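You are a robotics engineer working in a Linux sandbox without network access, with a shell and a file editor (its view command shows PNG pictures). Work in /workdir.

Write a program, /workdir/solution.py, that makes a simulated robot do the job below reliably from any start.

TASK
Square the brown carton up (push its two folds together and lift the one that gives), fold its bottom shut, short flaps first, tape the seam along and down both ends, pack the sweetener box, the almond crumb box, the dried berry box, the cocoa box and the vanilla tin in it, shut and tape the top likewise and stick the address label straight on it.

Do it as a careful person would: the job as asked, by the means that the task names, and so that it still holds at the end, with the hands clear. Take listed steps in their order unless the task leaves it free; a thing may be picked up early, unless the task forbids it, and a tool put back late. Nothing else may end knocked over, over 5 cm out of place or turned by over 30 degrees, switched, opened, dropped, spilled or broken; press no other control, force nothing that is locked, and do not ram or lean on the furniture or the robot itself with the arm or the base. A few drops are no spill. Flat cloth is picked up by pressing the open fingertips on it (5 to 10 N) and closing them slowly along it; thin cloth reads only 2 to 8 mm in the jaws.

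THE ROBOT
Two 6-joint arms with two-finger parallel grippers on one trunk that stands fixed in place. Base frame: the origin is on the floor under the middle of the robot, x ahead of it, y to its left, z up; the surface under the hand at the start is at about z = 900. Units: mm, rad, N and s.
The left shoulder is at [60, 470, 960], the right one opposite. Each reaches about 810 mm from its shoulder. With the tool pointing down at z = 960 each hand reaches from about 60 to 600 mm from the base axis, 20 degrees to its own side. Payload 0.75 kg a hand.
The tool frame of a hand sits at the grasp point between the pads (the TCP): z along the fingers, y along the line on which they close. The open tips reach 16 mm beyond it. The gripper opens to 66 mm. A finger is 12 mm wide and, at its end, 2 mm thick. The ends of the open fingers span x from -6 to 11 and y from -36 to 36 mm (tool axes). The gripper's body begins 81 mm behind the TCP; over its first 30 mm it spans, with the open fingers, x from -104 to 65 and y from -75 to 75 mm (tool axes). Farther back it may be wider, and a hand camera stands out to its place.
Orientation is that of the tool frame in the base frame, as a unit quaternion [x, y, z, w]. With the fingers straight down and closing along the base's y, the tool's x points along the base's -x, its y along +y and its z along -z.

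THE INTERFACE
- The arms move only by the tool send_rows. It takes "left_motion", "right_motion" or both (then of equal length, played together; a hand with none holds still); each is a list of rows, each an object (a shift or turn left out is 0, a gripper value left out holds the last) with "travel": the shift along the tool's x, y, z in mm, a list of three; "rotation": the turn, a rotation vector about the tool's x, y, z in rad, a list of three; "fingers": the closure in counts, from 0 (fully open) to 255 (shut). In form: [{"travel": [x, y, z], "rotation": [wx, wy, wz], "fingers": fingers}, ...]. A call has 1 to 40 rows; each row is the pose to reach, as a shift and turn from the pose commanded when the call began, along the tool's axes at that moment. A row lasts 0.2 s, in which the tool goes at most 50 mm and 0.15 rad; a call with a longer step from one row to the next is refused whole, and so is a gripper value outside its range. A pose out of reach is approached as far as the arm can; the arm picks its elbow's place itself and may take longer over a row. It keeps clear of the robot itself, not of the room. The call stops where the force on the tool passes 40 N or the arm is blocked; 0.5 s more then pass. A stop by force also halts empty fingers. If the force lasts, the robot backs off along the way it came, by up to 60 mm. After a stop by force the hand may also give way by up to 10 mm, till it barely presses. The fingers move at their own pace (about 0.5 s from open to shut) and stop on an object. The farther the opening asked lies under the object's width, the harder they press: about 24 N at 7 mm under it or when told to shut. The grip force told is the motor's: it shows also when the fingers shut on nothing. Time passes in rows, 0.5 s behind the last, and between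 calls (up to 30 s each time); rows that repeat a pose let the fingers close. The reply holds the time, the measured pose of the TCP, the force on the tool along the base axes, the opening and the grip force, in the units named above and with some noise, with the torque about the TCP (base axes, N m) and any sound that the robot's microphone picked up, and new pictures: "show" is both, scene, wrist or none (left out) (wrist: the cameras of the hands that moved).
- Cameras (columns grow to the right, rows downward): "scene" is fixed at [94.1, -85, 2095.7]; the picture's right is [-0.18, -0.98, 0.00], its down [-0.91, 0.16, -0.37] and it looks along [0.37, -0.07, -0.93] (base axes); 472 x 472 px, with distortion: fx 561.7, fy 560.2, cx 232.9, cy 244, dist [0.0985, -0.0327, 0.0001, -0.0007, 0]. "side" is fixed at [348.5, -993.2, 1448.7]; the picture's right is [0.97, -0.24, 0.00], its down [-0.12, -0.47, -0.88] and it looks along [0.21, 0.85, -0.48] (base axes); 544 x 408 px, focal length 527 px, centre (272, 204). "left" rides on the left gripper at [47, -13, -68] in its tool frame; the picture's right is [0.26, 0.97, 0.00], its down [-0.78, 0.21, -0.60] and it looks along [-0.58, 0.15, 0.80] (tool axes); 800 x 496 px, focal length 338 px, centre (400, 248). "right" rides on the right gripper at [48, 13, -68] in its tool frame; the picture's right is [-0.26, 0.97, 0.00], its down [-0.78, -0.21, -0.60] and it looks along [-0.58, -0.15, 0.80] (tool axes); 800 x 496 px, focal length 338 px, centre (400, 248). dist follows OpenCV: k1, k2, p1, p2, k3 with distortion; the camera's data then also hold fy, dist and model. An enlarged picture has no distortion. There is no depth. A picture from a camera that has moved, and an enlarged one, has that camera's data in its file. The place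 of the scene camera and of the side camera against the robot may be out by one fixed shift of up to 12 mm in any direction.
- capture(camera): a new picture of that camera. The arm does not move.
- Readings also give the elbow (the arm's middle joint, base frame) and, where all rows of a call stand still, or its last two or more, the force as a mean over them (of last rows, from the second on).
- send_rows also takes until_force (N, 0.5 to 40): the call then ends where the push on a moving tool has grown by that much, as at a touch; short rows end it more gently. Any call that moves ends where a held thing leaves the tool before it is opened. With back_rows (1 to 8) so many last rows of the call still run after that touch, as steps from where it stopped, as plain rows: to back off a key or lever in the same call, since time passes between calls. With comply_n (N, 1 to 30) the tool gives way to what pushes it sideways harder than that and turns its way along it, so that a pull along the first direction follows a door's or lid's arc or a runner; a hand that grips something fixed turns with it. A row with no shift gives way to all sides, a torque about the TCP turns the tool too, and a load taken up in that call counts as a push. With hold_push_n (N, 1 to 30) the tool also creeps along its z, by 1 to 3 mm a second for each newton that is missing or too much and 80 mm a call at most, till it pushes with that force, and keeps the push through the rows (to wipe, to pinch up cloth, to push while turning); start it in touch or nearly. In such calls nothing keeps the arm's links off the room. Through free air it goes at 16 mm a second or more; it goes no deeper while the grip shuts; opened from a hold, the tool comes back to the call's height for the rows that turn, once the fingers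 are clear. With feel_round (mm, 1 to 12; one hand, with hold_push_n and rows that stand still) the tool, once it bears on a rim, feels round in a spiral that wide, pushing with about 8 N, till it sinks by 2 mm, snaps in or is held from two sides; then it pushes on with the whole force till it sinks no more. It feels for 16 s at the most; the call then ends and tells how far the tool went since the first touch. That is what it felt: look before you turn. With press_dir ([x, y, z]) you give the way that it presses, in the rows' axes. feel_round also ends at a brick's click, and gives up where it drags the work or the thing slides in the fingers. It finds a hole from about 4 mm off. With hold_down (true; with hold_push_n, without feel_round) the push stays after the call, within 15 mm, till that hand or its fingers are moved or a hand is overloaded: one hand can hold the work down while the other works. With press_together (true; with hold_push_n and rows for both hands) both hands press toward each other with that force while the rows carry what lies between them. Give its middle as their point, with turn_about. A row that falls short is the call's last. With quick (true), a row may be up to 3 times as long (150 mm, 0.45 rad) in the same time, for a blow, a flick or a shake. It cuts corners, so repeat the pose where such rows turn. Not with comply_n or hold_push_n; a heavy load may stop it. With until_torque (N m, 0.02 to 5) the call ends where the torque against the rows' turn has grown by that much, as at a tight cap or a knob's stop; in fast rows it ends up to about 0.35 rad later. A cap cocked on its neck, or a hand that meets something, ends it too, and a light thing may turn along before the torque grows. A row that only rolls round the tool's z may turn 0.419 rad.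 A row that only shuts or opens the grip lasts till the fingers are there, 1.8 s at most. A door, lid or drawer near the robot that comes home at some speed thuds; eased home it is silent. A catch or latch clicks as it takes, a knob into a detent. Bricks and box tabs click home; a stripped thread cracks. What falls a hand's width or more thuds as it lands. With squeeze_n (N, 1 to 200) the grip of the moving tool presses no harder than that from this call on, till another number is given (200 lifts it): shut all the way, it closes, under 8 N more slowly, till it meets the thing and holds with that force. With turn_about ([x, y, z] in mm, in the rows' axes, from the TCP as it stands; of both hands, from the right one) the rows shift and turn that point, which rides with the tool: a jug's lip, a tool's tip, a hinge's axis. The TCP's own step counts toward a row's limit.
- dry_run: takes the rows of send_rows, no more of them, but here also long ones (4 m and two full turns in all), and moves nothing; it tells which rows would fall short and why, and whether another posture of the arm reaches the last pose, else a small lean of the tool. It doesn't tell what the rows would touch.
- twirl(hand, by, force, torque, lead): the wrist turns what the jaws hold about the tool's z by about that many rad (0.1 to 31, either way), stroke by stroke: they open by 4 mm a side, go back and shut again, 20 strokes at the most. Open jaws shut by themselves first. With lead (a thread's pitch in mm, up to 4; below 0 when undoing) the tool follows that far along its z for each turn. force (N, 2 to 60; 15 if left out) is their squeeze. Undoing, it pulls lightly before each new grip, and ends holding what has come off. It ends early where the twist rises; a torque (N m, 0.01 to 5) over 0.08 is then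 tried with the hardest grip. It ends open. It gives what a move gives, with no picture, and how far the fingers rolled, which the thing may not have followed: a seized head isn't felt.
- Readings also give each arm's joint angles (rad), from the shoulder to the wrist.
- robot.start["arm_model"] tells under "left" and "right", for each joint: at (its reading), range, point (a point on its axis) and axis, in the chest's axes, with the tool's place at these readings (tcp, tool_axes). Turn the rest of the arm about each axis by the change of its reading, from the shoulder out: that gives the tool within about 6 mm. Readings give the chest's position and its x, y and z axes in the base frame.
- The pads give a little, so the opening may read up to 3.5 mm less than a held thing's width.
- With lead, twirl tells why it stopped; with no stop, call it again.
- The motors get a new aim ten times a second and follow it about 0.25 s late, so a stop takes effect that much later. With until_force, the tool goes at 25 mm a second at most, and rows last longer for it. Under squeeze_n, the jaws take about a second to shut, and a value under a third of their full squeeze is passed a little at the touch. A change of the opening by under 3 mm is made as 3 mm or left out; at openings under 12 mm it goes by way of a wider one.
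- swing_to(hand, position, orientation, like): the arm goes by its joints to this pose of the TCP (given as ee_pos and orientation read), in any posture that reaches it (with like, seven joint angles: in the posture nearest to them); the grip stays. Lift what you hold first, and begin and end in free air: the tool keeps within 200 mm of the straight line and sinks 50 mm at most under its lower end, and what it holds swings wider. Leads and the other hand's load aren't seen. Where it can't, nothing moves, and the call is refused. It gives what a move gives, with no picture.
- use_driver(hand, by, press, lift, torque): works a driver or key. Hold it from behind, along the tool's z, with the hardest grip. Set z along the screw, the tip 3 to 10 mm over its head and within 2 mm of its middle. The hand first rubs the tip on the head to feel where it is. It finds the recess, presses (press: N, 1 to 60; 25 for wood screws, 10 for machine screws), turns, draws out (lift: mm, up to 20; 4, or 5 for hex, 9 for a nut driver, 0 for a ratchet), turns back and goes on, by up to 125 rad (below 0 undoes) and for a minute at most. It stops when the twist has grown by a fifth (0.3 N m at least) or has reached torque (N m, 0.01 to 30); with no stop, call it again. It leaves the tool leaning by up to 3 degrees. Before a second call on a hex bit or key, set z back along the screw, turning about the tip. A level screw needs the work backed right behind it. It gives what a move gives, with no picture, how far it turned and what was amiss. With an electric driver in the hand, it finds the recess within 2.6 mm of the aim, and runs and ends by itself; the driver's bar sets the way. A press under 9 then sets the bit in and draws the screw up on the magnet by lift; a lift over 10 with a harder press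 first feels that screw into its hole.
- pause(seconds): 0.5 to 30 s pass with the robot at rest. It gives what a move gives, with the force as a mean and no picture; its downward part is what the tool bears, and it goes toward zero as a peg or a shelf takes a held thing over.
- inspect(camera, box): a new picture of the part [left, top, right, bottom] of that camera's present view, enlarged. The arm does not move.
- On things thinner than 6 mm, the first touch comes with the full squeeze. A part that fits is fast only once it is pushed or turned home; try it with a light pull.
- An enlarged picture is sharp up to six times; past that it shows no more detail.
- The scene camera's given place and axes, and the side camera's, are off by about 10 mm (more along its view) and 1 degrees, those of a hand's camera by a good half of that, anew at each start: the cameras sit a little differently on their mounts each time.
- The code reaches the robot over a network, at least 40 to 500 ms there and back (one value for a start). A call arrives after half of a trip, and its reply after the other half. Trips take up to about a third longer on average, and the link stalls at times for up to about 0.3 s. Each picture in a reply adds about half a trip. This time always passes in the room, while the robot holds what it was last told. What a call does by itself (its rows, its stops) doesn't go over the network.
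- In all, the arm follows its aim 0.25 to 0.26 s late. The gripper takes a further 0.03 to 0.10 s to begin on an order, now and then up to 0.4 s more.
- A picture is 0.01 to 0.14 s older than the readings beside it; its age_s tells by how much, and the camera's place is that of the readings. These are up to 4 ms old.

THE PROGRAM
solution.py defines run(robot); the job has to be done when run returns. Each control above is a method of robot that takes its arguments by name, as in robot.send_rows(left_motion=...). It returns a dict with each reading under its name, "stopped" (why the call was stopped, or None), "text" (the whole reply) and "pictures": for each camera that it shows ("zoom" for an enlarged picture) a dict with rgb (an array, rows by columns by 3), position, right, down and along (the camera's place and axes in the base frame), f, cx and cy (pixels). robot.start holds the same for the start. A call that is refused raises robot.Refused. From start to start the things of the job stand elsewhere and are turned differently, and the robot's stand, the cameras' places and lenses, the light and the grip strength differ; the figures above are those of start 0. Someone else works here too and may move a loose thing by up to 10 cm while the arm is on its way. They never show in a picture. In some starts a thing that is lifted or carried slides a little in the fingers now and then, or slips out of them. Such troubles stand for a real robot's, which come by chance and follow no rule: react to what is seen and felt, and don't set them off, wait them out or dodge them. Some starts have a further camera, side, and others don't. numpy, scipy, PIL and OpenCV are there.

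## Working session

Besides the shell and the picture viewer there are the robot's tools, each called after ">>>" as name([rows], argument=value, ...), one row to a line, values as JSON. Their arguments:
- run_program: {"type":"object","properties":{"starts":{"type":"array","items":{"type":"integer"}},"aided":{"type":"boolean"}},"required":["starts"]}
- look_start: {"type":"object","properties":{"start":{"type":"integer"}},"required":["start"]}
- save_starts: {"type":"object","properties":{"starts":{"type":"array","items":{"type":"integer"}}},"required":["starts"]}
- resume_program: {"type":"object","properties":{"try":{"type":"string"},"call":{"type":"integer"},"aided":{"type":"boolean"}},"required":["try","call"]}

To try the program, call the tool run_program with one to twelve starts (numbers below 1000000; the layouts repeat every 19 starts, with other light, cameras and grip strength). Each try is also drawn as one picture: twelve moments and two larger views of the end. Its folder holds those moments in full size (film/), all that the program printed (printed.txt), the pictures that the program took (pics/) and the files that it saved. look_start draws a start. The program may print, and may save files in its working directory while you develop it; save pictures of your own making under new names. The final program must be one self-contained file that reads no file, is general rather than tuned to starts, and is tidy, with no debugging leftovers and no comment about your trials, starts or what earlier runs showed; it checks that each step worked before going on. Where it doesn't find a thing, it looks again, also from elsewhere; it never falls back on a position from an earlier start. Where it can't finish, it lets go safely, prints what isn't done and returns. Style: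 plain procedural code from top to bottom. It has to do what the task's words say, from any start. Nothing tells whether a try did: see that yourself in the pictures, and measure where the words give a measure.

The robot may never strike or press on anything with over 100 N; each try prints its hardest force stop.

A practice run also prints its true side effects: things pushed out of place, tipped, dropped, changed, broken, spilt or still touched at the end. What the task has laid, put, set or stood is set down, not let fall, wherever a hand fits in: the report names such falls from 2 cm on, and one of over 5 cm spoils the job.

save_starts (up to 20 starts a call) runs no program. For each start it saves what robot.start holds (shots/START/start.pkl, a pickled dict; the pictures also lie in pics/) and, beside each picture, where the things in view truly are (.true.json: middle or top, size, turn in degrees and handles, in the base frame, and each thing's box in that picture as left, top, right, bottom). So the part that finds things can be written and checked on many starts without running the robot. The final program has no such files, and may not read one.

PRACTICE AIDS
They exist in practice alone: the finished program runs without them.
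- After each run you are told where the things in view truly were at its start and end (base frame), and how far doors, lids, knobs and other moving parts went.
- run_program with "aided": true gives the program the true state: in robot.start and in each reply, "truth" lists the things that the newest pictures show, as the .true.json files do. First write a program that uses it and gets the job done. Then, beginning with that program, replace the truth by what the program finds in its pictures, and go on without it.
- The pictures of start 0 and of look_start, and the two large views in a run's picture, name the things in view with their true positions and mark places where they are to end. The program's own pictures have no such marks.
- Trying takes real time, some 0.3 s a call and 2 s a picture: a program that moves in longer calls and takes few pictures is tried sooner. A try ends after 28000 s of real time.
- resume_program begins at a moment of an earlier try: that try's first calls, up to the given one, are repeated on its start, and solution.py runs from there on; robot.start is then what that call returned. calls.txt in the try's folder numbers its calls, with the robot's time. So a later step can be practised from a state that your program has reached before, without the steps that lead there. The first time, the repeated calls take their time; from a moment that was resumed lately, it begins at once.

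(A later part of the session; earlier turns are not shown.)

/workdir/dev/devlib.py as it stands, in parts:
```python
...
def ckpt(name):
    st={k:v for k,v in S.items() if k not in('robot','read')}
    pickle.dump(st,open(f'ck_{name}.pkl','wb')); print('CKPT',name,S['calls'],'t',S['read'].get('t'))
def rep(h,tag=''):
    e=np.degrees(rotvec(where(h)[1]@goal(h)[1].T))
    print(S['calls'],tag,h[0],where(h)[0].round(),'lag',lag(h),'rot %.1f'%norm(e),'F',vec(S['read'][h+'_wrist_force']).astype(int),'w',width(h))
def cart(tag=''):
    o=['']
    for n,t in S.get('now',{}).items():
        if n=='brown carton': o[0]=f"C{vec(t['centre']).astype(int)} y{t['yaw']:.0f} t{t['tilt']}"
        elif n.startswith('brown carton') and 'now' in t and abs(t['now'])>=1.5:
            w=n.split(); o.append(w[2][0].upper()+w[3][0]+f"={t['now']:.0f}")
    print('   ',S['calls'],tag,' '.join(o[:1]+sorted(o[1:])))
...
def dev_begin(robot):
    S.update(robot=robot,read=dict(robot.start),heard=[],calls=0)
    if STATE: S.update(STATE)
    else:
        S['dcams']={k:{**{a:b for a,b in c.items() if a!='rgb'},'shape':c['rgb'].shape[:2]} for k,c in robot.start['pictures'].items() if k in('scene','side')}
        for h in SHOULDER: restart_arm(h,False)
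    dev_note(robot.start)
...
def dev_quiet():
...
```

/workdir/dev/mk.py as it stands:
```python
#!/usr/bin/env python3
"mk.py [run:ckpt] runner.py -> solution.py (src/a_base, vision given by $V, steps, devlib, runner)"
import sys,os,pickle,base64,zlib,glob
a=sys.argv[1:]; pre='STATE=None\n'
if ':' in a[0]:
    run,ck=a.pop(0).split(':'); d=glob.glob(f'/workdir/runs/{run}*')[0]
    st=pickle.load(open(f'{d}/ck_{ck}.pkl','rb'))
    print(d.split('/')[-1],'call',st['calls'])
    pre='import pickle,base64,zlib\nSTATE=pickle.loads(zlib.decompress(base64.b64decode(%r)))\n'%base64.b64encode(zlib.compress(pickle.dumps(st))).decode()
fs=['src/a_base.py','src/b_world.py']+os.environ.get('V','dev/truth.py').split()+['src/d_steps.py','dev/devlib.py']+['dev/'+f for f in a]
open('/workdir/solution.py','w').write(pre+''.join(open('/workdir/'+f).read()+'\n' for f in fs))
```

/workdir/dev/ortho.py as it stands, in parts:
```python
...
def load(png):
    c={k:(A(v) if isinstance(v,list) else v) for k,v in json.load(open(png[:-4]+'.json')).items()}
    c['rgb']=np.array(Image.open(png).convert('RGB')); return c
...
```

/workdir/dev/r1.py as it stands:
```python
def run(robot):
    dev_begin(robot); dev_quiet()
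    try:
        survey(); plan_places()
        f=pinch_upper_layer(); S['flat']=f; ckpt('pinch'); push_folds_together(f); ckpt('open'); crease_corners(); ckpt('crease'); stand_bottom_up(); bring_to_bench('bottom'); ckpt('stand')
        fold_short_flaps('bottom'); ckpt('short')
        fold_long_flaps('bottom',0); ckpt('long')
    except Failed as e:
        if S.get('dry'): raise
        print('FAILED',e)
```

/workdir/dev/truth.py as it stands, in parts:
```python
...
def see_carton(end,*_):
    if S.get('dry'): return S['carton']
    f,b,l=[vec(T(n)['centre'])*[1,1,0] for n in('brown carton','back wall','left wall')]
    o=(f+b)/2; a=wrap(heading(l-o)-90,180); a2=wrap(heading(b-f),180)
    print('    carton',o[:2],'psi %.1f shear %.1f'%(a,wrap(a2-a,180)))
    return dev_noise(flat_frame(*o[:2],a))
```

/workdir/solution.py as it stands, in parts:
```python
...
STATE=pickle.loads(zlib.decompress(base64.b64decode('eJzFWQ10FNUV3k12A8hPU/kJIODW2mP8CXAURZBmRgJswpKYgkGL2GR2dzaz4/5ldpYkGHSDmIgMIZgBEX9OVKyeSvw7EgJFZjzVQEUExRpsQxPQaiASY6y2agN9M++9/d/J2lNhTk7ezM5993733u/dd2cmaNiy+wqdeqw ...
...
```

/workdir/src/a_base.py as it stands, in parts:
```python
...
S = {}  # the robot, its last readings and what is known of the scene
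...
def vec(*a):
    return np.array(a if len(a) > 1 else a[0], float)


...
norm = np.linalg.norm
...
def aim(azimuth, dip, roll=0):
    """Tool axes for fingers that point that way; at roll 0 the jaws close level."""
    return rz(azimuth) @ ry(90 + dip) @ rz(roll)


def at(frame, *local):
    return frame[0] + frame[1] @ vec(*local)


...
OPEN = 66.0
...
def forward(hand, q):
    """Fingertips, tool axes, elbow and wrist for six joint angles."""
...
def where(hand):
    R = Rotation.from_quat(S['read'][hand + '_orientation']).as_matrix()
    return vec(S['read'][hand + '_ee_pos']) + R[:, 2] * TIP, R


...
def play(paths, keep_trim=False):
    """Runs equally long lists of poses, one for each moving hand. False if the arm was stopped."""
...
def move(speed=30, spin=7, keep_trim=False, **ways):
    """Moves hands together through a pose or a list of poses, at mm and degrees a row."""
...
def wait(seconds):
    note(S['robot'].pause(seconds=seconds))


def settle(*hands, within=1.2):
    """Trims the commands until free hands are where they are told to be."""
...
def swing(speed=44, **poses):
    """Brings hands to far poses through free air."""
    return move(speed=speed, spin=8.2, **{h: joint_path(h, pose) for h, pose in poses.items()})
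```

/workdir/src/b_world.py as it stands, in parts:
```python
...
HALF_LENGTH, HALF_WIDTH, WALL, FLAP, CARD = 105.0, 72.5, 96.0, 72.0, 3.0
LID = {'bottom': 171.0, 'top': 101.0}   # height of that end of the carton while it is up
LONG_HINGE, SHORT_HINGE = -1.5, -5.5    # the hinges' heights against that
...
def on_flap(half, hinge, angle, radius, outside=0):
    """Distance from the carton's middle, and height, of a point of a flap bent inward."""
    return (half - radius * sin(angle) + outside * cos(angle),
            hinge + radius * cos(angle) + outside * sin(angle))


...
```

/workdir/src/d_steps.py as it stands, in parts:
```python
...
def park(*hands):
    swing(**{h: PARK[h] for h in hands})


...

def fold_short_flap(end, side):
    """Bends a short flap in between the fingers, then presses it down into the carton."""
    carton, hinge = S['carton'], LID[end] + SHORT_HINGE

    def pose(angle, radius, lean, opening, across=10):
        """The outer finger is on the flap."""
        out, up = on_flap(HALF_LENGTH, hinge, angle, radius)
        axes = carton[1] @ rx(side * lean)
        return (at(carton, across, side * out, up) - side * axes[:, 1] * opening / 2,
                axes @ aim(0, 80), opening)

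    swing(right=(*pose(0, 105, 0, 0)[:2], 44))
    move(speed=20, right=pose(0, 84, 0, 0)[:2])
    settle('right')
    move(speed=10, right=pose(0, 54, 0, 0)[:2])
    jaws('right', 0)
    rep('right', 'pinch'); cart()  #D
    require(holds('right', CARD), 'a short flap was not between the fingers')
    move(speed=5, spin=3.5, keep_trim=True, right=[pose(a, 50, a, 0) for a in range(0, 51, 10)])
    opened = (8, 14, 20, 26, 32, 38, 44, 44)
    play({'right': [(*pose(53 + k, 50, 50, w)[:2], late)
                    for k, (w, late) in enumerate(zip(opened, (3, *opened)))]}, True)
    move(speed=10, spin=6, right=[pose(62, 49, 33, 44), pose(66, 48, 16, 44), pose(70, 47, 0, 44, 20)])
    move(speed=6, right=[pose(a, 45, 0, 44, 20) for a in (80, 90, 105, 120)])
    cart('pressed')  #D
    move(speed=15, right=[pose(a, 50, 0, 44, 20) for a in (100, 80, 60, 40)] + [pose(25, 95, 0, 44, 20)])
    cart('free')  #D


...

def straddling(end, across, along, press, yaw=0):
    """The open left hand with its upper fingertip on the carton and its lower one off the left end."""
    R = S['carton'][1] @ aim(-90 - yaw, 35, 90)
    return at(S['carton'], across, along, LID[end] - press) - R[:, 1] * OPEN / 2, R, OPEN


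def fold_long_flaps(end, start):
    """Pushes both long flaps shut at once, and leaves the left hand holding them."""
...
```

```bash
cd /workdir; for d in runs/02[0-9]* runs/03[0-9]*; do echo "$d: $(tail -n 14 $d/solution.py | grep -c 'left=') $(grep -o 'Bw=[0-9]*' $d/printed.txt | tr '\n' ' ' | cut -c1-120)"; done
```

```text
runs/020_start16: 0 Bw=94 
runs/021_start16: 0 Bw=45 Bw=45 Bw=62 Bw=85 
runs/022_start16: 0 Bw=94 Bw=93 Bw=93 Bw=94 Bw=94 
runs/023_start16: 0 Bw=92 Bw=100 Bw=100 Bw=100 Bw=100 Bw=100 
runs/024_start16: 0 Bw=100 Bw=100 Bw=100 Bw=100 Bw=99 Bw=99 Bw=99 Bw=99 Bw=99 Bw=99 Bw=99 Bw=99 Bw=99 
runs/025_start16: 0 
runs/026_start16: 0 
runs/027_start16: 3 Bw=178 Bw=178 Bw=178 Bw=178 
runs/028_start16: 0 Bw=178 Bw=178 
runs/029_start16: 0 Bw=178 Bw=178 Bw=178 Bw=178 Bw=178 
runs/030_start16: 0 
runs/031_start16: 0 Bw=178 Bw=178 Bw=178 Bw=178 Bw=178 
runs/032_start16: 2 Bw=100 Bw=100 
runs/033_start16: 2 Bw=100 Bw=120 Bw=136 Bw=148 Bw=156 Bw=155 Bw=153 
runs/034_start16: 1 Bw=93 Bw=93 Bw=93 Bw=93 Bw=93 Bw=93 Bw=93 Bw=93 Bw=93 Bw=93 Bw=93 Bw=94 Bw=94 Bw=94 Bw=94 Bw=94 
runs/035_start16: 0 Bw=93 Bw=93 Bw=93 Bw=93 Bw=93 Bw=93 Bw=93 Bw=94 
runs/036_start16: 0 Bw=93 Bw=93 Bw=94 Bw=96 Bw=93 Bw=92 Bw=92 Bw=92 Bw=92 Bw=91 Bw=92 Bw=93 Bw=91 Bw=90 Bw=90 Bw=91 Bw=91 
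runs/037_start16: 0 Bw=91 Bw=91 Bw=91 
runs/038_start16: 0 Bw=91 Bw=91 Bw=91 Bw=91 Bw=91 Bw=90 Bw=91 Bw=91 Bw=91 Bw=91 Bw=91 Bw=91 Bw=88 Bw=89 Bw=89 Bw=91 Bw=91 Bw=91 Bw=91 
runs/039_start16: 0 Bw=91 Bw=91 Bw=92 Bw=92 Bw=92 Bw=92 Bw=92 Bw=92 Bw=92 Bw=92 Bw=92 Bw=92 Bw=92 
```

```bash
cd /workdir; tail -n 22 runs/033_start16/solution.py | cut -c1-220; cut -c1-200 runs/033_start16/printed.txt; echo; cut -c1-170 runs/034_start16/printed.txt | head -50
```

```text
def run(robot):
    init(robot,STATE)
    H=1066; WL,KL=wall('left'); WR,KR=wall('right')
    RL=KL@tilt(-90,37,0); RR=KL@tilt(0,80,0)
    def L(th,r=48,off=5): l,z=arc(0,H,th,r,off); return tip(WL(10,l,z),RL)
    def Rr(th,r=46,off=3,sg=-1): l,z=arc(0,H,th,r,off); return tip((WL if sg>0 else WR)(26*sg,l,z),RR)
    move(left=L(0,off=14),right=Rr(0,off=20),v=15); settle('left','right'); cart('ready')
    for ths in ([0,15,30],[45,60,75,90]):
        move(left=[L(min(t,60)) for t in ths],right=[Rr(t,off=max(3,11-t/2)) for t in ths],v=8); rep('left'); rep('right'); cart(); kframe()
    WR,KR=wall('right')
    for t in (105,120,135,150):
        move(right=Rr(t),v=6); rep('right'); cart(t)
    zoom('side',WR(0,-100,1080),200,'s0')
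    move(right=[Rr(110),Rr(80),tip(WR(-26,-60,1160),RR)],left=[L(45),L(30),L(0,off=60)],v=15); cart('free')
    kframe(); ckpt('c1'); WL,KL=wall('left')
    move(right=[tip(WL(26,0,1160),RR),Rr(15,sg=1,off=10)],v=25)
    for t in (45,60,90,120,135,145):
        move(right=Rr(t,sg=1),v=8); rep('right'); cart(t)
    move(right=[Rr(110,sg=1),Rr(80,sg=1),tip(WL(26,-60,1170),RR)],v=15); cart('free'); kframe()
    ckpt('c2')
    zoom('side',WR(0,-100,1080),200,'s1')

    ready C[ 338 -254 1021] y-54 t90 Bb=-8 Bw=100.5 Fb=1.3 Lb=1.3 Lt=-1.2 Lw=79.5 Rb=-1.4 Rt=1.1 Rw=79.5
92  l p [ 356.6 -134.4 1131.1] e [ 0.3  3.3 11.4] [-0.9 -0.8  0.3] F [-8. 16. -0.] w 0.0
92  r p [ 481.6 -285.6 1123.5] e [ 3.9 -6.9  0.4] [-0.5  0.  -0.7] F [13.  2.  8.] w 0.0
     C[ 308 -266 1021] y-34 t90 Bb=-8.4 Bw=120.3 Fb=-0.9 Lb=3.3 Lt=-1.2 Lw=59.7 Rb=10.2 Rt=1.1 Rw=59.7
    K [ 374.5 -233.5] 26.0
93  l p [ 360.7 -154.3 1124.9] e [-4.1  0.8 20.9] [-1.7 -0.9 -0.1] F [-7. 16. -0.] w 0.0
93  r p [ 473.2 -271.2 1094.2] e [  6.7 -15.5   9.4] [-0.4 -1.4 -2. ] F [10. -2. 10.] w 0.0
     C[ 302 -246 1021] y-29 t90 Bb=-16.6 Bw=136.2 Fb=-2.1 Lb=5.5 Lw=43.8 Rb=23.7 Rt=1.1 Rw=43.8
    K [ 373.  -225.5] 16.1
94  r p [ 485.4 -246.7 1083.3] e [ 11.  -19.   10.6] [ 0.  -1.6 -2.3] F [ -6. -10.   1.] w 0.0
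    105 C[ 306 -225 1022] y-20 t90 Bb=-20 Bt=1.5 Bw=148.2 Fb=-2.2 Lb=4.3 Lw=31.8 Rb=23.5 Rw=31.8
95  r p [ 483.2 -245.7 1065.8] e [  7.8 -14.3   4.4] [-0.3 -0.9 -1.9] F [13.  4. 10.] w 0.0
    120 C[ 305 -205 1021] y-19 t90 Bb=-20.4 Bt=1.6 Bw=156.5 Fb=-3.5 Lb=5 Lw=23.5 Rb=19.4 Rw=23.5
96  r p [ 482.1 -246.1 1064.8] e [ 4.8 -8.3 13.4] [ 0.8 -1.7 -1.7] F [ 9.  4. 13.] w 0.0
    135 C[ 304 -210 1021] y-19 t90 Bb=-20.4 Bt=1.2 Bw=155 Fb=-3.3 Lb=4.9 Lw=25 Rb=21.7 Rw=25
97  r p [ 481.1 -247.1 1064.4] e [ 1.3 -0.6 21. ] [ 1.9 -2.3 -1.3] F [ 7.  5. 18.] w 0.0
    150 C[ 303 -213 1021] y-19 t90 Bb=-20.4 Bt=1.1 Bw=153.6 Fb=-3.1 Lb=4.9 Lw=26.4 Rb=22.6 Rw=26.4
Traceback (most recent call last):
  File "solution.py", line 289, in run
    move(right=[Rr(110),Rr(80),tip(WR(-26,-60,1160),RR)],left=[L(45),L(30),L(0,off=60)],v=15); cart('free')
    ~~~~^^^^^^^^^^^^^^^^^^^^^^^^^^^^^^^^^^^^^^^^^^^^^^^^^^^^^^^^^^^^^^^^^^^^^^^^^^^^^^^^^^^^^
  File "solution.py", line 135, in move
    return play(paths,fingers,keep,**kw)
  File "solution.py", line 97, in play
    for h,path in paths.items(): cm[h],st[h]=commands(h,(list(path)+[path[-1]]*n)[:n],keep)
                                             ~~~~~~~~^^^^^^^^^^^^^^^^^^^^^^^^^^^^^^^^^^^^^^
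  File "solution.py", line 91, in commands
    if qn is None or np.abs(qn-q).max()>0.9: raise ValueError(f'{h} cannot reach {p} z={R[:,2]*100} d={wdist(h,p,R):.0f} q={q} -> {iks(h,p,R)}')
                                             ^^^^^^^^^^^^^^^^^^^^^^^^^^^^^^^^^^^^^^^^^^^^^^^^^^^^^^^^^^^^^^^^^^^^^^^^^^^^^^^^^^^^^^^^^^^^^^^^^^^
ValueError: right cannot reach [ 470.3 -213.5 1175.8] z=[ 15.6   7.6 -98.5] d=610 q=[ 0.6  0.5  0.5 -0.   2.   0.1] -> []

     C[ 314 -319 1025] y-77 t84 Bb=-4.5 Bt=-1.2 Bw=93.7 Fb=1.3 Lb=1.3 Lw=86.3 Rb=-1
70  r p [ 439.2 -227.5 1125.2] e [-0.8 -2.5  8.2] [ 0.6 -1.2 -0.3] F [ 9.  6. 12.] w 2.5
     C[ 309 -322 1025] y-78 t90 Bb=1.7 Bt=-1.2 Bw=93 Fb=1.3 Lb=1.3 Lw=87 Rb=-1
    open C[ 309 -323 1021] y-78 t90 Bb=-4.9 Bt=-1.2 Bw=93 Fb=1.3 Lb=1.3 Lw=87 Rb=-1
    out C[ 304 -324 1021] y-76 t90 Bb=-4.9 Bw=93.2 Fb=1.3 Lb=1.3 Lw=86.8 Rb=-1 Rw=86.8
    K [ 377. -310.] 10.9
CKPT stand 74
78  r p [ 419.6 -414.1 1141.4] e [ 0.6 -6.8 15.5] [ 0.  -2.5 -0.3] F [ 6.  0. 14.] w 0.0
     C[ 303 -324 1021] y-76 t90 Bb=-4.9 Bt=-1.3 Bw=93.1 Fb=1.3 Lb=1.3 Rb=4.3 Rt=1.1 Rw=86.9
79  r p [ 412.1 -383.4 1118.2] e [-1.6 -3.6  6.4] [ 0.1 -0.9 -0.3] F [4. 2. 5.] w 0.0
     C[ 296 -292 1021] y-75 t90 Bb=-4.9 Bt=-0.7 Bw=93.1 Fb=1.3 Lb=1.3 Rb=10.8 Rt=1.1 Rw=86.9
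80  r p [ 411.4 -370.6 1086.7] e [ 0.  -3.2  2.8] [-0.2 -0.3 -0.4] F [7. 1. 5.] w 0.0
     C[ 292 -276 1021] y-73 t90 Bb=-4.9 Bt=-0.7 Bw=93.3 Fb=1.3 Ft=1.3 Rb=9.9 Rt=1.1 Rw=86.7
81  r p [ 412.6 -371.8 1067.2] e [0.4 0.2 4.6] [ 0.2 -0.8 -0. ] F [8. 3. 8.] w 0.0
     C[ 291 -273 1021] y-73 t90 Bb=-4.9 Bt=-0.7 Bw=93.3 Fb=1.3 Ft=1.4 Rb=9.5 Rt=1.1 Rw=86.7
82  r p [ 414.5 -380.  1067. ] e [ 0.6  0.7 16. ] [ 0.9 -2.7 -0.2] F [ 6.  2. 17.] w 0.0
     C[ 291 -280 1027] y-73 t90 Bb=-4.9 Bt=-1.5 Bw=93.4 Fb=1.3 Ft=3.1 Rb=13.1 Rt=1.1 Rw=86.6
    free C[ 290 -273 1021] y-73 t90 Bb=-4.9 Bw=93.5 Fb=1.3 Lb=1.3 Lw=86.5 Rb=8.4 Rt=1.1 Rw=86.5
    K [ 362.5 -256. ] 13.2
CKPT r 83
88  r p [ 347.6 -150.5 1141.6] e [-2.7  2.2 15.7] [ 1.9 -1.6 -0.4] F [ 6.  6. 13.] w 0.0
     C[ 289 -272 1022] y-73 t90 Bb=-4.9 Bt=-1.1 Bw=93.9 Fb=1.3 Lb=11.7 Lt=-1.2 Lw=86.1 Rb=8.4
89  r p [ 356.  -181.3 1114.6] e [-0.7 -1.4  2.8] [ 0.1 -0.  -0.4] F [-6. -7. -6.] w 0.0
     C[ 303 -313 1021] y-72 t90 Bb=-4.9 Bw=94.2 Lb=15.3 Lt=-1.2 Lw=85.8 Rb=8.4
90  r p [ 358.  -191.  1084.9] e [-1.6  1.2  1. ] [ 0. -0.  0.] F [7. 8. 5.] w 0.0
     C[ 309 -330 1021] y-71 t90 Bb=-4.9 Bw=94.2 Lb=14.9 Lt=-1.2 Lw=85.8
91  r p [ 359.4 -189.5 1066.5] e [ 0.9 -1.8  3.9] [ 0.  -0.3 -0.3] F [ 2. -0.  3.] w 0.0
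     C[ 310 -334 1021] y-71 t90 Bb=-4.9 Bw=94.2 Lb=13.6 Lt=-1.2 Lw=85.7
92  r p [ 357.  -180.  1064.8] e [ 0.5 -0.9 13.8] [ 0.9 -1.3 -0.4] F [-1. -2. 14.] w 0.0
     C[ 307 -328 1027] y-71 t90 Bb=-4.9 Bt=-0.7 Bw=94.3 Ft=0.9 Lb=17.8 Lt=-1.2 Lw=85.7
    free C[ 309 -335 1021] y-71 t90 Bb=-4.9 Bw=94.3 Lb=12.1 Lt=-1.2 Lw=85.7 Rb=8.4 Rw=85.7
    K [ 381. -316.] 14.8
CKPT l 93
```

```bash
cd /workdir; python3 - <<'EOF'
s=open('src/d_steps.py').read()
a=s.index('def fold_short_flap(end, side):'); b=s.index('def straddling(')
new='''def on_short_flap(end, side, angle, radius, opening=OPEN):
    """The right hand, upright, with its inner fingertip on a short flap and its outer one off the carton."""
    out, up = on_flap(HALF_LENGTH, LID[end] + SHORT_HINGE, angle, radius, 1.5)
    return at(S['carton'], 20, side * (out + opening / 2), up), S['carton'][1] @ aim(0, 80), opening


def squeeze_short_flap(end, side):
    """Squeezes a pressed-in short flap toward its wall: it springs back by two fifths of its bend."""
    squeeze = [on_short_flap(end, side, 130 + 22 * t, 42, OPEN - 45 * t) for t in np.linspace(0, 1, 8)]
    move(speed=7, right=[on_short_flap(end, side, a, r) for a, r in ((90, 46), (112, 43), (130, 42))])
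    cart('130')  #D
    play({'right': squeeze})
    wait(9)
    rep('right', 'squeezed'); cart()  #D
    play({'right': squeeze[::-2] + squeeze[:1]})
    move(speed=15, right=[on_short_flap(end, side, *a) for a in ((105, 42), (80, 42), (35, 100), (20, 125))])
    cart('free')  #D


def push_short_flaps_in(end):
    """Pushes both short flaps in at once, so that the light carton stays where it is."""
    def left(angle, radius, outside=4):
        out, up = on_flap(HALF_LENGTH, LID[end] + SHORT_HINGE, angle, radius, outside)
        return at(S['carton'], 20, out, up), S['carton'][1] @ aim(-90, 37, 90), 0

    def right(angle, radius, outside=0):
        p, R, opening = on_short_flap(end, -1, angle, radius)
        return p - outside * S['carton'][1][:, 1], R, opening

    swing(left=left(0, 110, 70), right=right(0, 110, 30))
    move(speed=20, left=left(0, 54, 22), right=right(0, 54, 24))
    settle('left', 'right')
    cart('ready')  #D
    for angles in ((0, 10, 20), (30, 40, 50), (60, 70, 80)):  #D
      move(speed=6, left=[left(a, 54 - a / 15) for a in angles], right=[right(a, 54 - a / 15, max(0, 7 - a / 4)) for a in angles])
      cart(angles[-1])  #D
    move(speed=6, left=left(102, 47), right=right(90, 46))
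    rep('left', 'in')  #D
    squeeze_short_flap(end, -1)
    move(speed=15, left=[left(80, 47), left(50, 50), left(20, 70, 70)])
    park('left', 'right')


def fold_short_flaps(end):
    push_short_flaps_in(end)
    S['carton'] = see_carton(end, 0, 0)
    swing(right=on_short_flap(end, 1, 35, 110))
    move(speed=20, right=on_short_flap(end, 1, 48, 50))
    settle('right')
    move(speed=7, right=on_short_flap(end, 1, 70, 47))
    squeeze_short_flap(end, 1)
    park('right')
    S['carton'] = see_carton(end, 0, 0)


'''
s=s[:a]+new+s[b:]
open('src/d_steps.py','w').write(s)
EOF
python3 dev/mk.py r1.py; python3 dev/dry.py
cat > dev/x1.py <<'EOF'
def run(robot):
    dev_begin(robot); dev_quiet()
    try:
        S['carton']=see_carton('bottom'); cart()
        fold_short_flaps('bottom'); ckpt('short')
        fold_long_flaps('bottom',0); ckpt('long')
    except Failed as e: print('FAILED',e)
EOF
```

```text
0 76 calls 243s ok pinch_upper_la/rtable=-1 pinch_upper_la/ltable=-37 push_folds_tog/ltable=1 squeeze_short_/rlean=13
1 63 calls 209s ok pinch_upper_la/arms=10 pinch_upper_la/ltable=-38 pinch_upper_la/lboard=-6 pinch_upper_la/rtable=-1 push_folds_tog/llean=9 push_folds_tog/ltable=1
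2 69 calls 223s ok pinch_upper_la/rtable=-2 pinch_upper_la/ltable=-38 pinch_upper_la/lboard=-6 push_folds_tog/llean=9 push_folds_tog/ltable=1
3 76 calls 244s ok pinch_upper_la/rtable=-1 pinch_upper_la/ltable=-37 push_folds_tog/ltable=1 squeeze_short_/rlean=13
4 70 calls 228s ok pinch_upper_la/ltable=-37 pinch_upper_la/rtable=-1 push_folds_tog/ltable=1 squeeze_short_/rlean=13
5 69 calls 223s ok pinch_upper_la/rtable=-1 pinch_upper_la/ltable=-37 pinch_upper_la/lboard=-7 push_folds_tog/llean=9 push_folds_tog/ltable=1
6 70 calls 225s ok pinch_upper_la/rtable=-1 pinch_upper_la/ltable=-37 push_folds_tog/ltable=2
7 81 calls 257s ok touch_down/rtable=1 pinch_upper_la/rtable=-1 pinch_upper_la/ltable=-38 pinch_upper_la/lboard=-6 push_folds_tog/llean=9 push_folds_tog/ltable=1
8 75 calls 240s ok touch_down/rtable=1 pinch_upper_la/rtable=-1 pinch_upper_la/ltable=-38 pinch_upper_la/lboard=-6 pinch_upper_la/ltin=1 push_folds_tog/llean=8 push_folds_tog/ltable=1
9 75 calls 239s ok touch_down/rtable=1 pinch_upper_la/rtable=-1 pinch_upper_la/ltable=-38 pinch_upper_la/lboard=-6 push_folds_tog/llean=9 push_folds_tog/ltable=1
10 64 calls 210s ok pinch_upper_la/ltable=-36 pinch_upper_la/rtable=-1 push_folds_tog/ltable=2
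11 70 calls 224s ok pinch_upper_la/rtable=-1 pinch_upper_la/ltable=-37 push_folds_tog/ltable=2
12 70 calls 225s ok pinch_upper_la/rtable=-2 pinch_upper_la/ltable=-37 push_folds_tog/ltable=2
14 64 calls 210s ok pinch_upper_la/ltable=-37 pinch_upper_la/rtable=-1 push_folds_tog/ltable=2
15 69 calls 222s ok pinch_upper_la/rtable=-1 pinch_upper_la/ltable=-38 pinch_upper_la/lboard=-6 push_folds_tog/llean=9 push_folds_tog/ltable=1
```

```bash
cd /workdir; cat > dev/mk.py <<'EOF'
#!/usr/bin/env python3
"mk.py [run:ckpt ...] runner.py -> solution.py (src/a_base, vision given by $V, steps, devlib, runner)"
import sys,os,pickle,base64,zlib,glob
a=sys.argv[1:]; sts=[]
while ':' in a[0]:
    run,ck=a.pop(0).split(':'); d=sorted(glob.glob(f'/workdir/runs/{run}')+glob.glob(f'/workdir/runs/{run}_*'))[0]
    st=pickle.load(open(f'{d}/ck_{ck}.pkl','rb')); print(d.split('/')[-1],'call',st['calls']); sts.append(st)
pre='import pickle,base64,zlib\nSTATES=pickle.loads(zlib.decompress(base64.b64decode(%r)))\n'%base64.b64encode(zlib.compress(pickle.dumps(sts))).decode()
fs=['src/a_base.py','src/b_world.py']+os.environ.get('V','dev/truth.py').split()+sorted(f[9:] for f in glob.glob('/workdir/src/[d-y]_*.py'))+['dev/devlib.py']+['dev/'+f for f in a]
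open('/workdir/solution.py','w').write(pre+''.join(open('/workdir/'+f).read()+'\n' for f in fs))
EOF
python3 - <<'EOF'
s=open('/workdir/dev/devlib.py').read()
s=s.replace("    if STATE: S.update(STATE)\n","    if STATES: S.update(min(STATES,key=lambda st: norm(forward('right',st['right']['q'])[0]-where('right')[0])+norm(forward('left',st['left']['q'])[0]-where('left')[0])+sum(norm(vec(t['centre'])-vec(st['truth'][t['name']]['centre'])) for t in robot.start.get('truth',[]) if t['name'] in st['truth'] and 'centre' in t)))\n")
open('/workdir/dev/devlib.py','w').write(s)
s=open('/workdir/src/d_steps.py').read()
s=s.replace("(35, 100), (20, 125))])","(35, 100), (20, 108))])")
open('/workdir/src/d_steps.py','w').write(s)
EOF
python3 dev/mk.py 058_start15:stand 058_start1:stand 058_start0:stand x1.py
```

```text
058_start15 call 60
058_start1 call 43
058_start0 call 70
```

>>> resume_program(try="058_start15", call=60, aided=true)

```text
start 15: the program ran to its end; ended at 245 s after 42 calls; force stops 0; side effects: none; picture: runs/060_start15/film.png
truly, at the start (base frame, mm): brown carton middle [474.0, -295.0, 902.0], turned -90.0 degrees; sweetener box middle [560.0, 20.0, 932.0], turned -90.0 degrees; brown carton inside top [432.0, -295.0, 976.0], turned -90.0 degrees; almond crumb box middle [560.0, -60.0, 932.0], turned -90.0 degrees; dried berry box middle [385.0, 75.0, 931.0], turned -90.0 degrees; cocoa box middle [385.0, 165.0, 931.0], turned -90.0 degrees; vanilla tin middle [400.0, -20.0, 934.0], turned -90.0 degrees; address label middle [521.0, 150.0, 989.0], turned -90.0 degrees; brown carton left bottom flap middle [393.0, -262.0, 908.0], turned to 0.0 degrees (shut 90.0, open 0.0); beater middle [656.0, 659.0, 1045.0], turned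 1.0 degrees; brown carton front bottom flap middle [389.0, -295.0, 902.0], turned to 0.0 degrees (shut 90.0, open 0.0); brown carton left wall middle [474.0, -262.0, 908.0], turned to 2.0 degrees (shut 90.0, open 0.0); brown carton back bottom flap middle [389.0, -440.0, 911.0], turned to 0.0 degrees (shut 90.0, open 0.0); brown carton right bottom flap middle [393.0, -473.0, 904.0], turned to -0.0 degrees (shut 90.0, open 0.0); brown carton left top flap middle [556.0, -262.0, 908.0], turned to 0.0 degrees (shut 90.0, open 0.0); steel mixing bowl middle [723.0, 554.0, 973.0], turned -90.0 degrees
truly, at the end (base frame, mm): brown carton middle [437.0, -289.0, 1021.0], turned -37.0 degrees; sweetener box middle [560.0, 20.0, 932.0], turned -90.0 degrees; brown carton inside top [482.0, -230.0, 1064.0], turned -37.0 degrees; almond crumb box middle [560.0, -60.0, 932.0], turned -90.0 degrees; dried berry box middle [385.0, 75.0, 931.0], turned -90.0 degrees; cocoa box middle [385.0, 165.0, 931.0], turned -90.0 degrees; vanilla tin middle [400.0, -20.0, 934.0], turned -90.0 degrees; address label middle [521.0, 150.0, 989.0], turned -90.0 degrees; brown carton left wall middle [398.0, -166.0, 1021.0], turned to 89.0 degrees (shut 90.0, open 0.0); brown carton left bottom flap middle [427.0, -188.0, 1066.0], turned to 89.1 degrees (shut 90.0, open 0.0); brown carton front bottom flap middle [437.0, -288.0, 1107.0], turned to 0.8 degrees (shut 90.0, open 0.0); brown carton back wall middle [529.0, -172.0, 1021.0], turned to 91.0 degrees (shut 90.0, open 0.0); brown carton front top flap middle [437.0, -288.0, 936.0], turned to 0.8 degrees (shut 90.0, open 0.0); brown carton back bottom flap middle [529.0, -171.0, 1107.0], turned to -1.8 degrees (shut 90.0, open 0.0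); brown carton right bottom flap middle [539.0, -272.0, 1064.0], turned to 93.2 degrees (shut 90.0, open 0.0); brown carton right wall middle [568.0, -295.0, 1021.0], turned to 89.0 degrees (shut 90.0, open 0.0)
truly, parts that move: brown carton left bottom flap turns from 90 (shut) to 0 (open) degrees: 0 at the start, 0 to 148 on the way, 89.1 at the end; brown carton front bottom flap turns from 90 (shut) to 0 (open) degrees: 0 at the start, 0 to 1.3 on the way, 0.8 at the end; brown carton left wall turns from 90 (shut) to 0 (open) degrees: 2 at the start, 2 to 89.1 on the way, 89 at the end; brown carton back bottom flap turns from 90 (shut) to 0 (open) degrees: 0 at the start, -1.8 to 1.1 on the way, -1.8 at the end; brown carton right bottom flap turns from 90 (shut) to 0 (open) degrees: -0 at the start, -0 to 154.7 on the way, 93.2 at the end; brown carton left top flap turns from 90 (shut) to 0 (open) degrees: 0 at the start, -1.2 to 0.6 on the way, 0.6 at the end; brown carton front top flap turns from 90 (shut) to 0 (open) degrees: 1.4 at the start, 0.8 to 1.5 on the way, 0.8 at the end; brown carton right wall turns from 90 (shut) to 0 (open) degrees: 87.5 at the start, 86.8 to 89.1 on the way, 89 at the end
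  STOP 72 stopped in row 8 (right hand): the held thing left the tool; the commanded pose is now the measured one
  STOP 86 stopped in row 8 (right hand): the held thing left the tool; the commanded pose is now the measured one
```

>>> resume_program(try="058_start0", call=70, aided=true)

```text
start 0: the program ran to its end; ended at 239 s after 29 calls; force stops 1, the hardest at 40 N; side effects: parcel is still touched; parcel front bottom is still touched; parcel front top is still touched; picture: runs/061_start0/film.png
truly, at the start (base frame, mm): brown carton middle [514.0, -238.0, 902.0], turned -83.0 degrees; sweetener box middle [610.0, 70.0, 932.0], turned -90.0 degrees; brown carton inside top [473.0, -243.0, 976.0], turned -83.0 degrees; almond crumb box middle [610.0, -10.0, 932.0], turned -90.0 degrees; dried berry box middle [435.0, 125.0, 931.0], turned -90.0 degrees; cocoa box middle [435.0, 215.0, 931.0], turned -90.0 degrees; vanilla tin middle [450.0, 30.0, 934.0], turned -90.0 degrees; address label middle [571.0, 200.0, 989.0], turned -90.0 degrees; brown carton left bottom flap middle [430.0, -216.0, 908.0], turned to 0.0 degrees (shut 90.0, open 0.0); brown carton front bottom flap middle [430.0, -248.0, 902.0], turned to 0.0 degrees (shut 90.0, open 0.0); brown carton left wall middle [511.0, -206.0, 908.0], turned to 2.0 degrees (shut 90.0, open 0.0); brown carton back bottom flap middle [447.0, -392.0, 911.0], turned to 0.0 degrees (shut 90.0, open 0.0); brown carton left top flap middle [591.0, -197.0, 908.0], turned to 0.0 degrees (shut 90.0, open 0.0); brown carton right bottom flap middle [455.0, -424.0, 904.0], turned to -0.0 degrees (shut 90.0, open 0.0); brown carton front top flap middle [599.0, -228.0, 902.0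], turned to 0.0 degrees (shut 90.0, open 0.0); brown carton back wall middle [531.0, -382.0, 911.0], turned to 178.0 degrees (shut 90.0, open 0.0)
truly, at the end (base frame, mm): sweetener box middle [610.0, 70.0, 932.0], turned -90.0 degrees; brown carton inside top [83.0, -27.0, 909.0], turned -92.0 degrees; almond crumb box middle [610.0, -10.0, 932.0], turned -90.0 degrees; dried berry box middle [431.0, 158.0, 931.0], turned -43.0 degrees; cocoa box middle [435.0, 216.0, 931.0], turned -90.0 degrees; vanilla tin middle [493.0, 175.0, 934.0], turned -97.0 degrees; address label middle [571.0, 200.0, 989.0], turned -90.0 degrees; brown carton back bottom flap middle [40.0, -55.0, 990.0], turned to -14.3 degrees (shut 90.0, open 0.0); brown carton back wall middle [124.0, -58.0, 980.0], turned to 101.7 degrees (shut 90.0, open 0.0); brown carton back top flap middle [209.0, -61.0, 980.0], turned to 0.6 degrees (shut 90.0, open 0.0); brown carton left bottom flap middle [47.0, 66.0, 908.0], turned to 0.8 degrees (shut 90.0, open 0.0); brown carton left top flap middle [209.0, 60.0, 908.0], turned to 1.0 degrees (shut 90.0, open 0.0); brown carton left wall middle [128.0, 63.0, 908.0], turned to 78.3 degrees (shut 90.0, open 0.0); brown carton right bottom flap middle [43.0, -132.0, 910.0], turned to 25.3 degrees (shut 90.0, open 0.0); brown carton right wall middle [121.0, -150.0, 907.0], turned to 78.3 degrees (shut 90.0, open 0.0); brown carton front bottom flap middle [40.0, -26.0, 835.0], turned to 1.1 degrees (shut 90.0, open 0.0)
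truly, parts that move: brown carton left bottom flap turns from 90 (shut) to 0 (open) degrees: 0 at the start, -2.9 to 11.8 on the way, 0.8 at the end; brown carton front bottom flap turns from 90 (shut) to 0 (open) degrees: 0 at the start, -3.3 to 3 on the way, 1.1 at the end; brown carton left wall turns from 90 (shut) to 0 (open) degrees: 2 at the start, 2 to 131.1 on the way, 78.3 at the end; brown carton back bottom flap turns from 90 (shut) to 0 (open) degrees: 0 at the start, -30.6 to 7.2 on the way, -14.3 at the end; brown carton left top flap turns from 90 (shut) to 0 (open) degrees: 0 at the start, -0.6 to 1.2 on the way, 1 at the end; brown carton right bottom flap turns from 90 (shut) to 0 (open) degrees: -0 at the start, -0.2 to 52.4 on the way, 25.3 at the end; brown carton front top flap turns from 90 (shut) to 0 (open) degrees: 0 at the start, 0 to 1.4 on the way, 0.5 at the end; brown carton back wall turns from 90 (shut) to 0 (open) degrees: 178 at the start, 48.9 to 178 on the way, 101.7 at the end
FAILED the left hand cannot reach [ 252.   76. 1140.]
```

```bash
cd /workdir; cat runs/060*/log.txt runs/061*/log.txt | cut -c1-200
```

```text
    carton [ 395. -238.] psi 39.3 shear -2.0
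    60  C[ 336 -283 1021] y-50 t90 Rw=88
    66 ready C[ 336 -283 1021] y-50 t90 Bw=92 Lw=88 Rw=88
    67 20 C[ 332 -281 1021] y-51 t90 Bw=93 Lb=14 Lw=87 Rb=15 Rw=87
    68 50 C[ 331 -282 1021] y-51 t90 Bw=93 Lb=35 Lw=87 Rb=44 Rw=87
    69 80 C[ 331 -282 1021] y-51 t90 Bb=-2 Bw=93 Lb=57 Lw=87 Rb=75 Rw=87
70 in l [ 368. -182. 1082.] lag [-2.4 -1.1 22.5] rot 2.5 F [-3  9  0] w 0.0
    71 130 C[ 332 -282 1021] y-51 t90 Bb=-2 Bw=93 Lb=77 Lw=87 Rb=126 Rw=87
  STOP 72 stopped in row 8 (right hand): the held thing left the tool; the commanded pose is now the measured one
73 squeezed r [ 475. -306. 1038.] lag [ 0.2 -0.2  0. ] rot 0.0 F [0 0 0] w 19.5
    73  C[ 337 -290 1021] y-51 t90 Bb=-2 Bw=91 Lb=74 Lw=89 Rb=155 Rw=89
    75 free C[ 338 -290 1021] y-51 t90 Bb=-2 Bw=91 Lb=73 Lw=89 Rb=94 Rw=89
    carton [ 399.5 -249. ] psi 38.7 shear -2.2
    85 130 C[ 340 -290 1025] y-52 t90 Bb=-2 Bw=93 Lb=117 Lw=87 Rb=94
  STOP 86 stopped in row 8 (right hand): the held thing left the tool; the commanded pose is now the measured one
87 squeezed r [ 353. -155. 1041.] lag [-0.  -0.2  0.3] rot 0.2 F [-2 -2 -1] w 20.6
    87  C[ 341 -290 1022] y-51 t90 Bb=-2 Bw=92 Lb=148 Lw=88 Rb=93
    89 free C[ 337 -283 1021] y-50 t90 Bb=-2 Bw=92 Lb=89 Lw=88 Rb=93 Rw=88
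    carton [ 395.5 -237.5] psi 40.0 shear -2.2
CKPT short 90 t 209.1
97 shut l [ 358. -151. 1061.] lag [-1.  -0.1 21.6] rot 2.1 F [ 2 -3  4] w 65.9
97  r [ 339. -190. 1078.] lag [1.  0.4 7.1] rot 1.1 F [0 0 4] w 0.0
    97  C[ 414 -273 1021] y-42 t90 Bb=-2 Bw=92 Lb=89 Lw=88 Rb=93
99 held l [ 357. -153. 1041.] lag [-0.5  0.1 18.9] rot 1.9 F [ 0 -2  2] w 65.9
99  r [ 354. -225. 1069.] lag [0.5 0.3 7.7] rot 1.5 F [3 4 2] w 0.0
    99  C[ 437 -289 1021] y-37 t90 Bb=-2 Bw=91 Lb=89 Lw=89 Rb=93
100 seam l [ 341. -173. 1036.] lag [-2.7 -1.  22.4] rot 2.3 F [-3 15 -3] w 65.9
    100  C[ 437 -289 1021] y-37 t90 Bb=-2 Bw=91 Lb=89 Lw=89 Rb=93
101 alone l [ 341. -173. 1037.] lag [-2.5 -1.2 22.9] rot 2.4 F [-3 14 -1] w 65.9
    101  C[ 437 -289 1021] y-37 t90 Bb=-2 Bw=91 Lb=89 Lw=89
CKPT long 102 t 244.5
    carton [ 438.5 -187. ] psi 38.4 shear -7.5
    70  C[ 375 -225 1021] y-52 t90
    73 ready C[ 375 -225 1021] y-52 t90 Bw=98 Lw=82 Rw=82
    74 20 C[ 373 -225 1021] y-52 t90 Bw=98 Lb=8 Lw=82 Rb=10 Rw=82
    75 50 C[ 353 -242 1021] y-38 t90 Bb=-9 Bw=114 Fb=-2 Lb=9 Lw=66 Rb=26 Rw=66
    76 80 C[ 350 -239 1021] y-38 t90 Bb=-16 Bw=117 Fb=-3 Lb=12 Lw=63 Rb=35 Rw=63
77 in l [ 411. -131. 1113.] lag [-6.4  0.7 52.9] rot 5.5 F [ 3 -6 14] w 0.0
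    78 130 C[ 351 -237 1021] y-38 t90 Bb=-31 Bw=117 Fb=-2 Lb=7 Lw=63 Rb=52 Rw=63
80 squeezed r [ 526. -272. 1067.] lag [ 12.1 -22.8  38.1] rot 6.1 F [ 4 -4 19] w 19.6
    80  C[ 350 -232 1021] y-38 t90 Bb=-30 Bw=119 Lb=7 Lw=61 Rb=28 Rw=61
    82 free C[ 335 -212 1021] y-42 t90 Bb=-29 Bw=127 Fb=-3 Lb=8 Lw=53 Rb=26 Rw=53
    carton [282.  -43.5] psi 29.6 shear -34.8
    92 130 C[125 -29 835] y-92 t0 Bb=-14 Bw=102 Lw=78
94 squeezed r [ 265.   45. 1035.] lag [ 8.5 -1.4  6.1] rot 1.2 F [-1  0  2] w 20.9
    94  C[125 -29 835] y-92 t0 Bb=-14 Bw=102 Lw=78
    96 free C[125 -29 835] y-92 t0 Bb=-14 Bw=102 Lw=78
    carton [124.5 -43.5] psi -1.9 shear 89.9
CKPT short 97 t 229.2
  REACH left [ 252.2   76.5 1140.5] [-41.3 -70.7 -57.4] 479 from [ 0.7  0.   1.5  0.9  1.5 -3. ] to [ 0.7  0.   1.5  0.9  1.4 -3. ]
FAILED the left hand cannot reach [ 252.   76. 1140.]
```

```bash
cd /workdir; sed -n '/^def run/,$p' runs/049_start16/solution.py | cut -c1-240; cut -c1-230 runs/049_start16/printed.txt; echo; sed -n '/^def run/,$p' runs/046_start16/solution.py | cut -c1-240; cut -c1-200 runs/046_start16/printed.txt | head -50
```

```text
def run(robot):
    init(robot,STATE)
    P,K=kframe(); H=1070; psi=21
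    move(left=by('left',0,0,70)); RL=K@tilt(-90,25,0)
    move(left=[tip(P(0,140,H+20),RL),tip(P(0,125,H-25),RL)],v=15); settle('left'); move(left=tip(P(0,107,H-25),RL),v=5); rep('left')
    move(right=gpose(P(0,-135,H-25),25,psi),v=15); settle('right'); gun(); ckpt('back')
    for l in (-110,-100,-90,-80,-70,-60,-50):
        r=move(right=gpose(P(0,l,H-25),25,psi),left=by('left',K@A(0,-2,0)),v=4,keep=True); rep('right',l); tau('right'); cart()
        if r.get('heard'): break
    rep('left'); gun(); zoom('side',P(0,-100,H-30),100,'s0')
    for z in (-15,-5):
        move(right=gpose(P(0,l,H+z),25,psi),v=4,keep=True); rep('right',z)
    cart(); zoom('side',P(0,-100,H-30),100,'s1')

    K [ 377.  -235.5] 19.3
227  l p [ 339.1 -120.3 1053.3] e [2.2 0.5 1.5] [-0.4 -0.   0.3] F [-6.  9. -0.] w 65.9
     gun [463.0, -458.0, 1154.0] 106.0 93 [[467.0, -481.0, 1246.0]]
CKPT back 229
230 -110 r p [ 463.4 -449.6 1208.3] e [  2.9 -11.2  -0.7] [-0.8 -0.  -0.8] F [ 9. -8.  2.] w 21.7
      tau r [-3.3  1.8 -1.6 -1.2 -2.4 -0.5]
     C[ 308 -268 1022] y-67 t90 Bb=90.3 Bw=91.8 Fb=90.2 Ft=1.4 Lb=90.9 Lt=-0.8 Lw=88.2
  SOUND heard rip
231 -100 r p [ 461.9 -444.7 1207.5] e [  4.7 -15.8  -1.5] [-1.3 -0.5 -1.5] F [11. -8.  1.] w 22.0
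      tau r [-3.5  2.1 -1.7 -1.5 -2.7 -0.6]
     C[ 309 -270 1023] y-67 t90 Bb=90.2 Bw=91.8 Fb=90.2 Ft=1.4 Lb=90.9 Lt=-0.8 Lw=88.2
231  l p [ 340.  -123.2 1053.2] e [1.8 1.4 1.4] [-0.2  0.1  0.3] F [-8. 15. -2.] w 65.9
     gun [457.0, -444.0, 1152.0] 102.0 94 [[458.0, -460.0, 1245.0]]
233 -15 r p [ 460.6 -442.8 1217.6] e [  3.4 -13.9  -1.4] [-1.4 -0.2 -1.2] F [ -6.  -4. -12.] w 22.3
  SOUND heard rip
234 -5 r p [ 460.  -442.8 1227.7] e [  2.8 -13.9  -1.3] [-1.5 -0.2 -1.2] F [ -7.  -4. -12.] w 22.3
     C[ 309 -271 1022] y-67 t90 Bb=90.2 Bw=91.8 Fb=90.1 Lb=90.9 Lt=-0.8 Lw=88.2

def run(robot):
    init(robot,STATE)
    P,K=kframe(); H=1070; psi=21
    move(right=gpose(P(0,80,H+25),0,psi),v=8); move(right=gpose(P(0,30,H+25),0,psi),v=8)
    for l,dz in ((30,8),(50,8),(70,8),(90,8),(100,8)):
        move(right=gpose(P(0,l,H+dz),0,psi),v=5,keep=True); rep('right',l)
    ckpt('edge'); zoom('side',P(0,60,H),100,'s0')
    for l,dz,le in ((100,8,20),(100,8,35),(115,10,35),(125,8,35),(125,0,35),(125,-8,35)):
        move(right=gpose(P(0,l,H+dz),le,psi),v=6,keep=True); rep('right',(l,dz,le))
    zoom('side',P(0,60,H),100,'s1')
    for dz in (30,70,120,170):
        move(right=gpose(P(0,125,H+dz),35,psi),v=15,keep=True); rep('right',dz); cart()
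    zoom('side',P(0,60,H+60),150,'s2')

    K [ 378.5 -235.5] 19.2
  SOUND heard rip
201 30 r p [ 384.3 -235.3 1282.1] e [-3.  -3.4  9.3] [ 0.8 -1.2 -0.4] F [ 4.  5. 11.] w 21.7
  SOUND heard rip
202 50 r p [ 380.7 -218.3 1282.3] e [-0.  -5.3  9.5] [ 0.3 -1.4 -0.6] F [-2. -6. -4.] w 21.7
  SOUND heard rip
203 70 r p [ 373.8 -199.3 1282.3] e [-0.3 -5.1  9.5] [ 0.5 -1.3 -0.4] F [-3. -6. -4.] w 21.7
  SOUND heard rip
204 90 r p [ 367.  -181.4 1282. ] e [-0.6 -6.1  9.2] [ 0.4 -1.6 -0.4] F [-2. -7. -3.] w 21.7
205 100 r p [ 364.  -170.6 1282.1] e [-0.3 -4.8  9.3] [ 0.3 -1.4 -0.5] F [-4. -8. -4.] w 21.7
CKPT edge 205
  SOUND heard rip, rip
207 (100, 8, 20) r p [ 384.5 -227.4 1258.9] e [-3.  -1.1  8. ] [ 0.8 -0.8 -0.6] F [4. 4. 9.] w 21.7
208 (100, 8, 35) r p [ 400.6 -265.5 1225.8] e [-1.8 -0.4  5.3] [ 0.7 -0.3 -0.6] F [6. 3. 5.] w 21.7
209 (115, 10, 35) r p [ 395.  -252.8 1224.6] e [-2.5 -1.9  2.1] [-0.1 -0.5 -0.1] F [-3. -3. -8.] w 21.7
210 (125, 8, 35) r p [ 391.7 -244.3 1224.8] e [-2.5 -2.8  4.3] [-0.3 -0.7  0. ] F [ 1. -1. -0.] w 21.7
  SOUND heard snap
211 (125, 0, 35) r p [ 391.9 -242.3 1220.3] e [-2.3 -0.8  7.8] [ 0.7 -0.4 -0.3] F [6. 1. 6.] w 21.7
212 (125, -8, 35) r p [ 390.7 -242.7 1219.3] e [-3.5 -1.2 14.8] [ 1.5 -1.4 -0.6] F [4. 1. 9.] w 21.8
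214 30 r p [ 393.4 -242.1 1239.1] e [-0.8 -0.6 -3.4] [-0.5 -0.1  0.1] F [ -6.  -3. -12.] w 21.7
     C[ 307 -261 1021] y-69 t90 Bb=90.1 Bw=91.8 Fb=90.3 Lb=90.9 Lw=88.2 Rb=90.1 Rw=88.2
215 70 r p [ 394.5 -242.5 1278.5] e [ 0.3 -1.  -4. ] [-0.5 -0.  -0.1] F [ -5.  -4. -12.] w 21.7
     C[ 307 -261 1021] y-69 t90 Bb=90.1 Bw=91.8 Fb=90.3 Lb=90.9 Lw=88.2 Rb=90.1 Rw=88.2
216 120 r p [ 394.1 -240.8 1329.8] e [-0.1  0.7 -2.7] [-0.6 -0.   0.2] F [ -7.  -2. -15.] w 21.7
     C[ 307 -261 1021] y-69 t90 Bb=90.1 Bw=91.8 Fb=90.3 Lb=90.9 Lw=88.2 Rb=90.1 Rw=88.2
217 170 r p [ 396.1 -239.8 1381.5] e [ 1.9  1.7 -1. ] [-0.7  0.2  0.3] F [ -6.  -3. -16.] w 21.7
     C[ 307 -261 1021] y-69 t90 Bb=90.1 Bw=91.8 Fb=90.3 Lb=90.9 Rb=90.1
```

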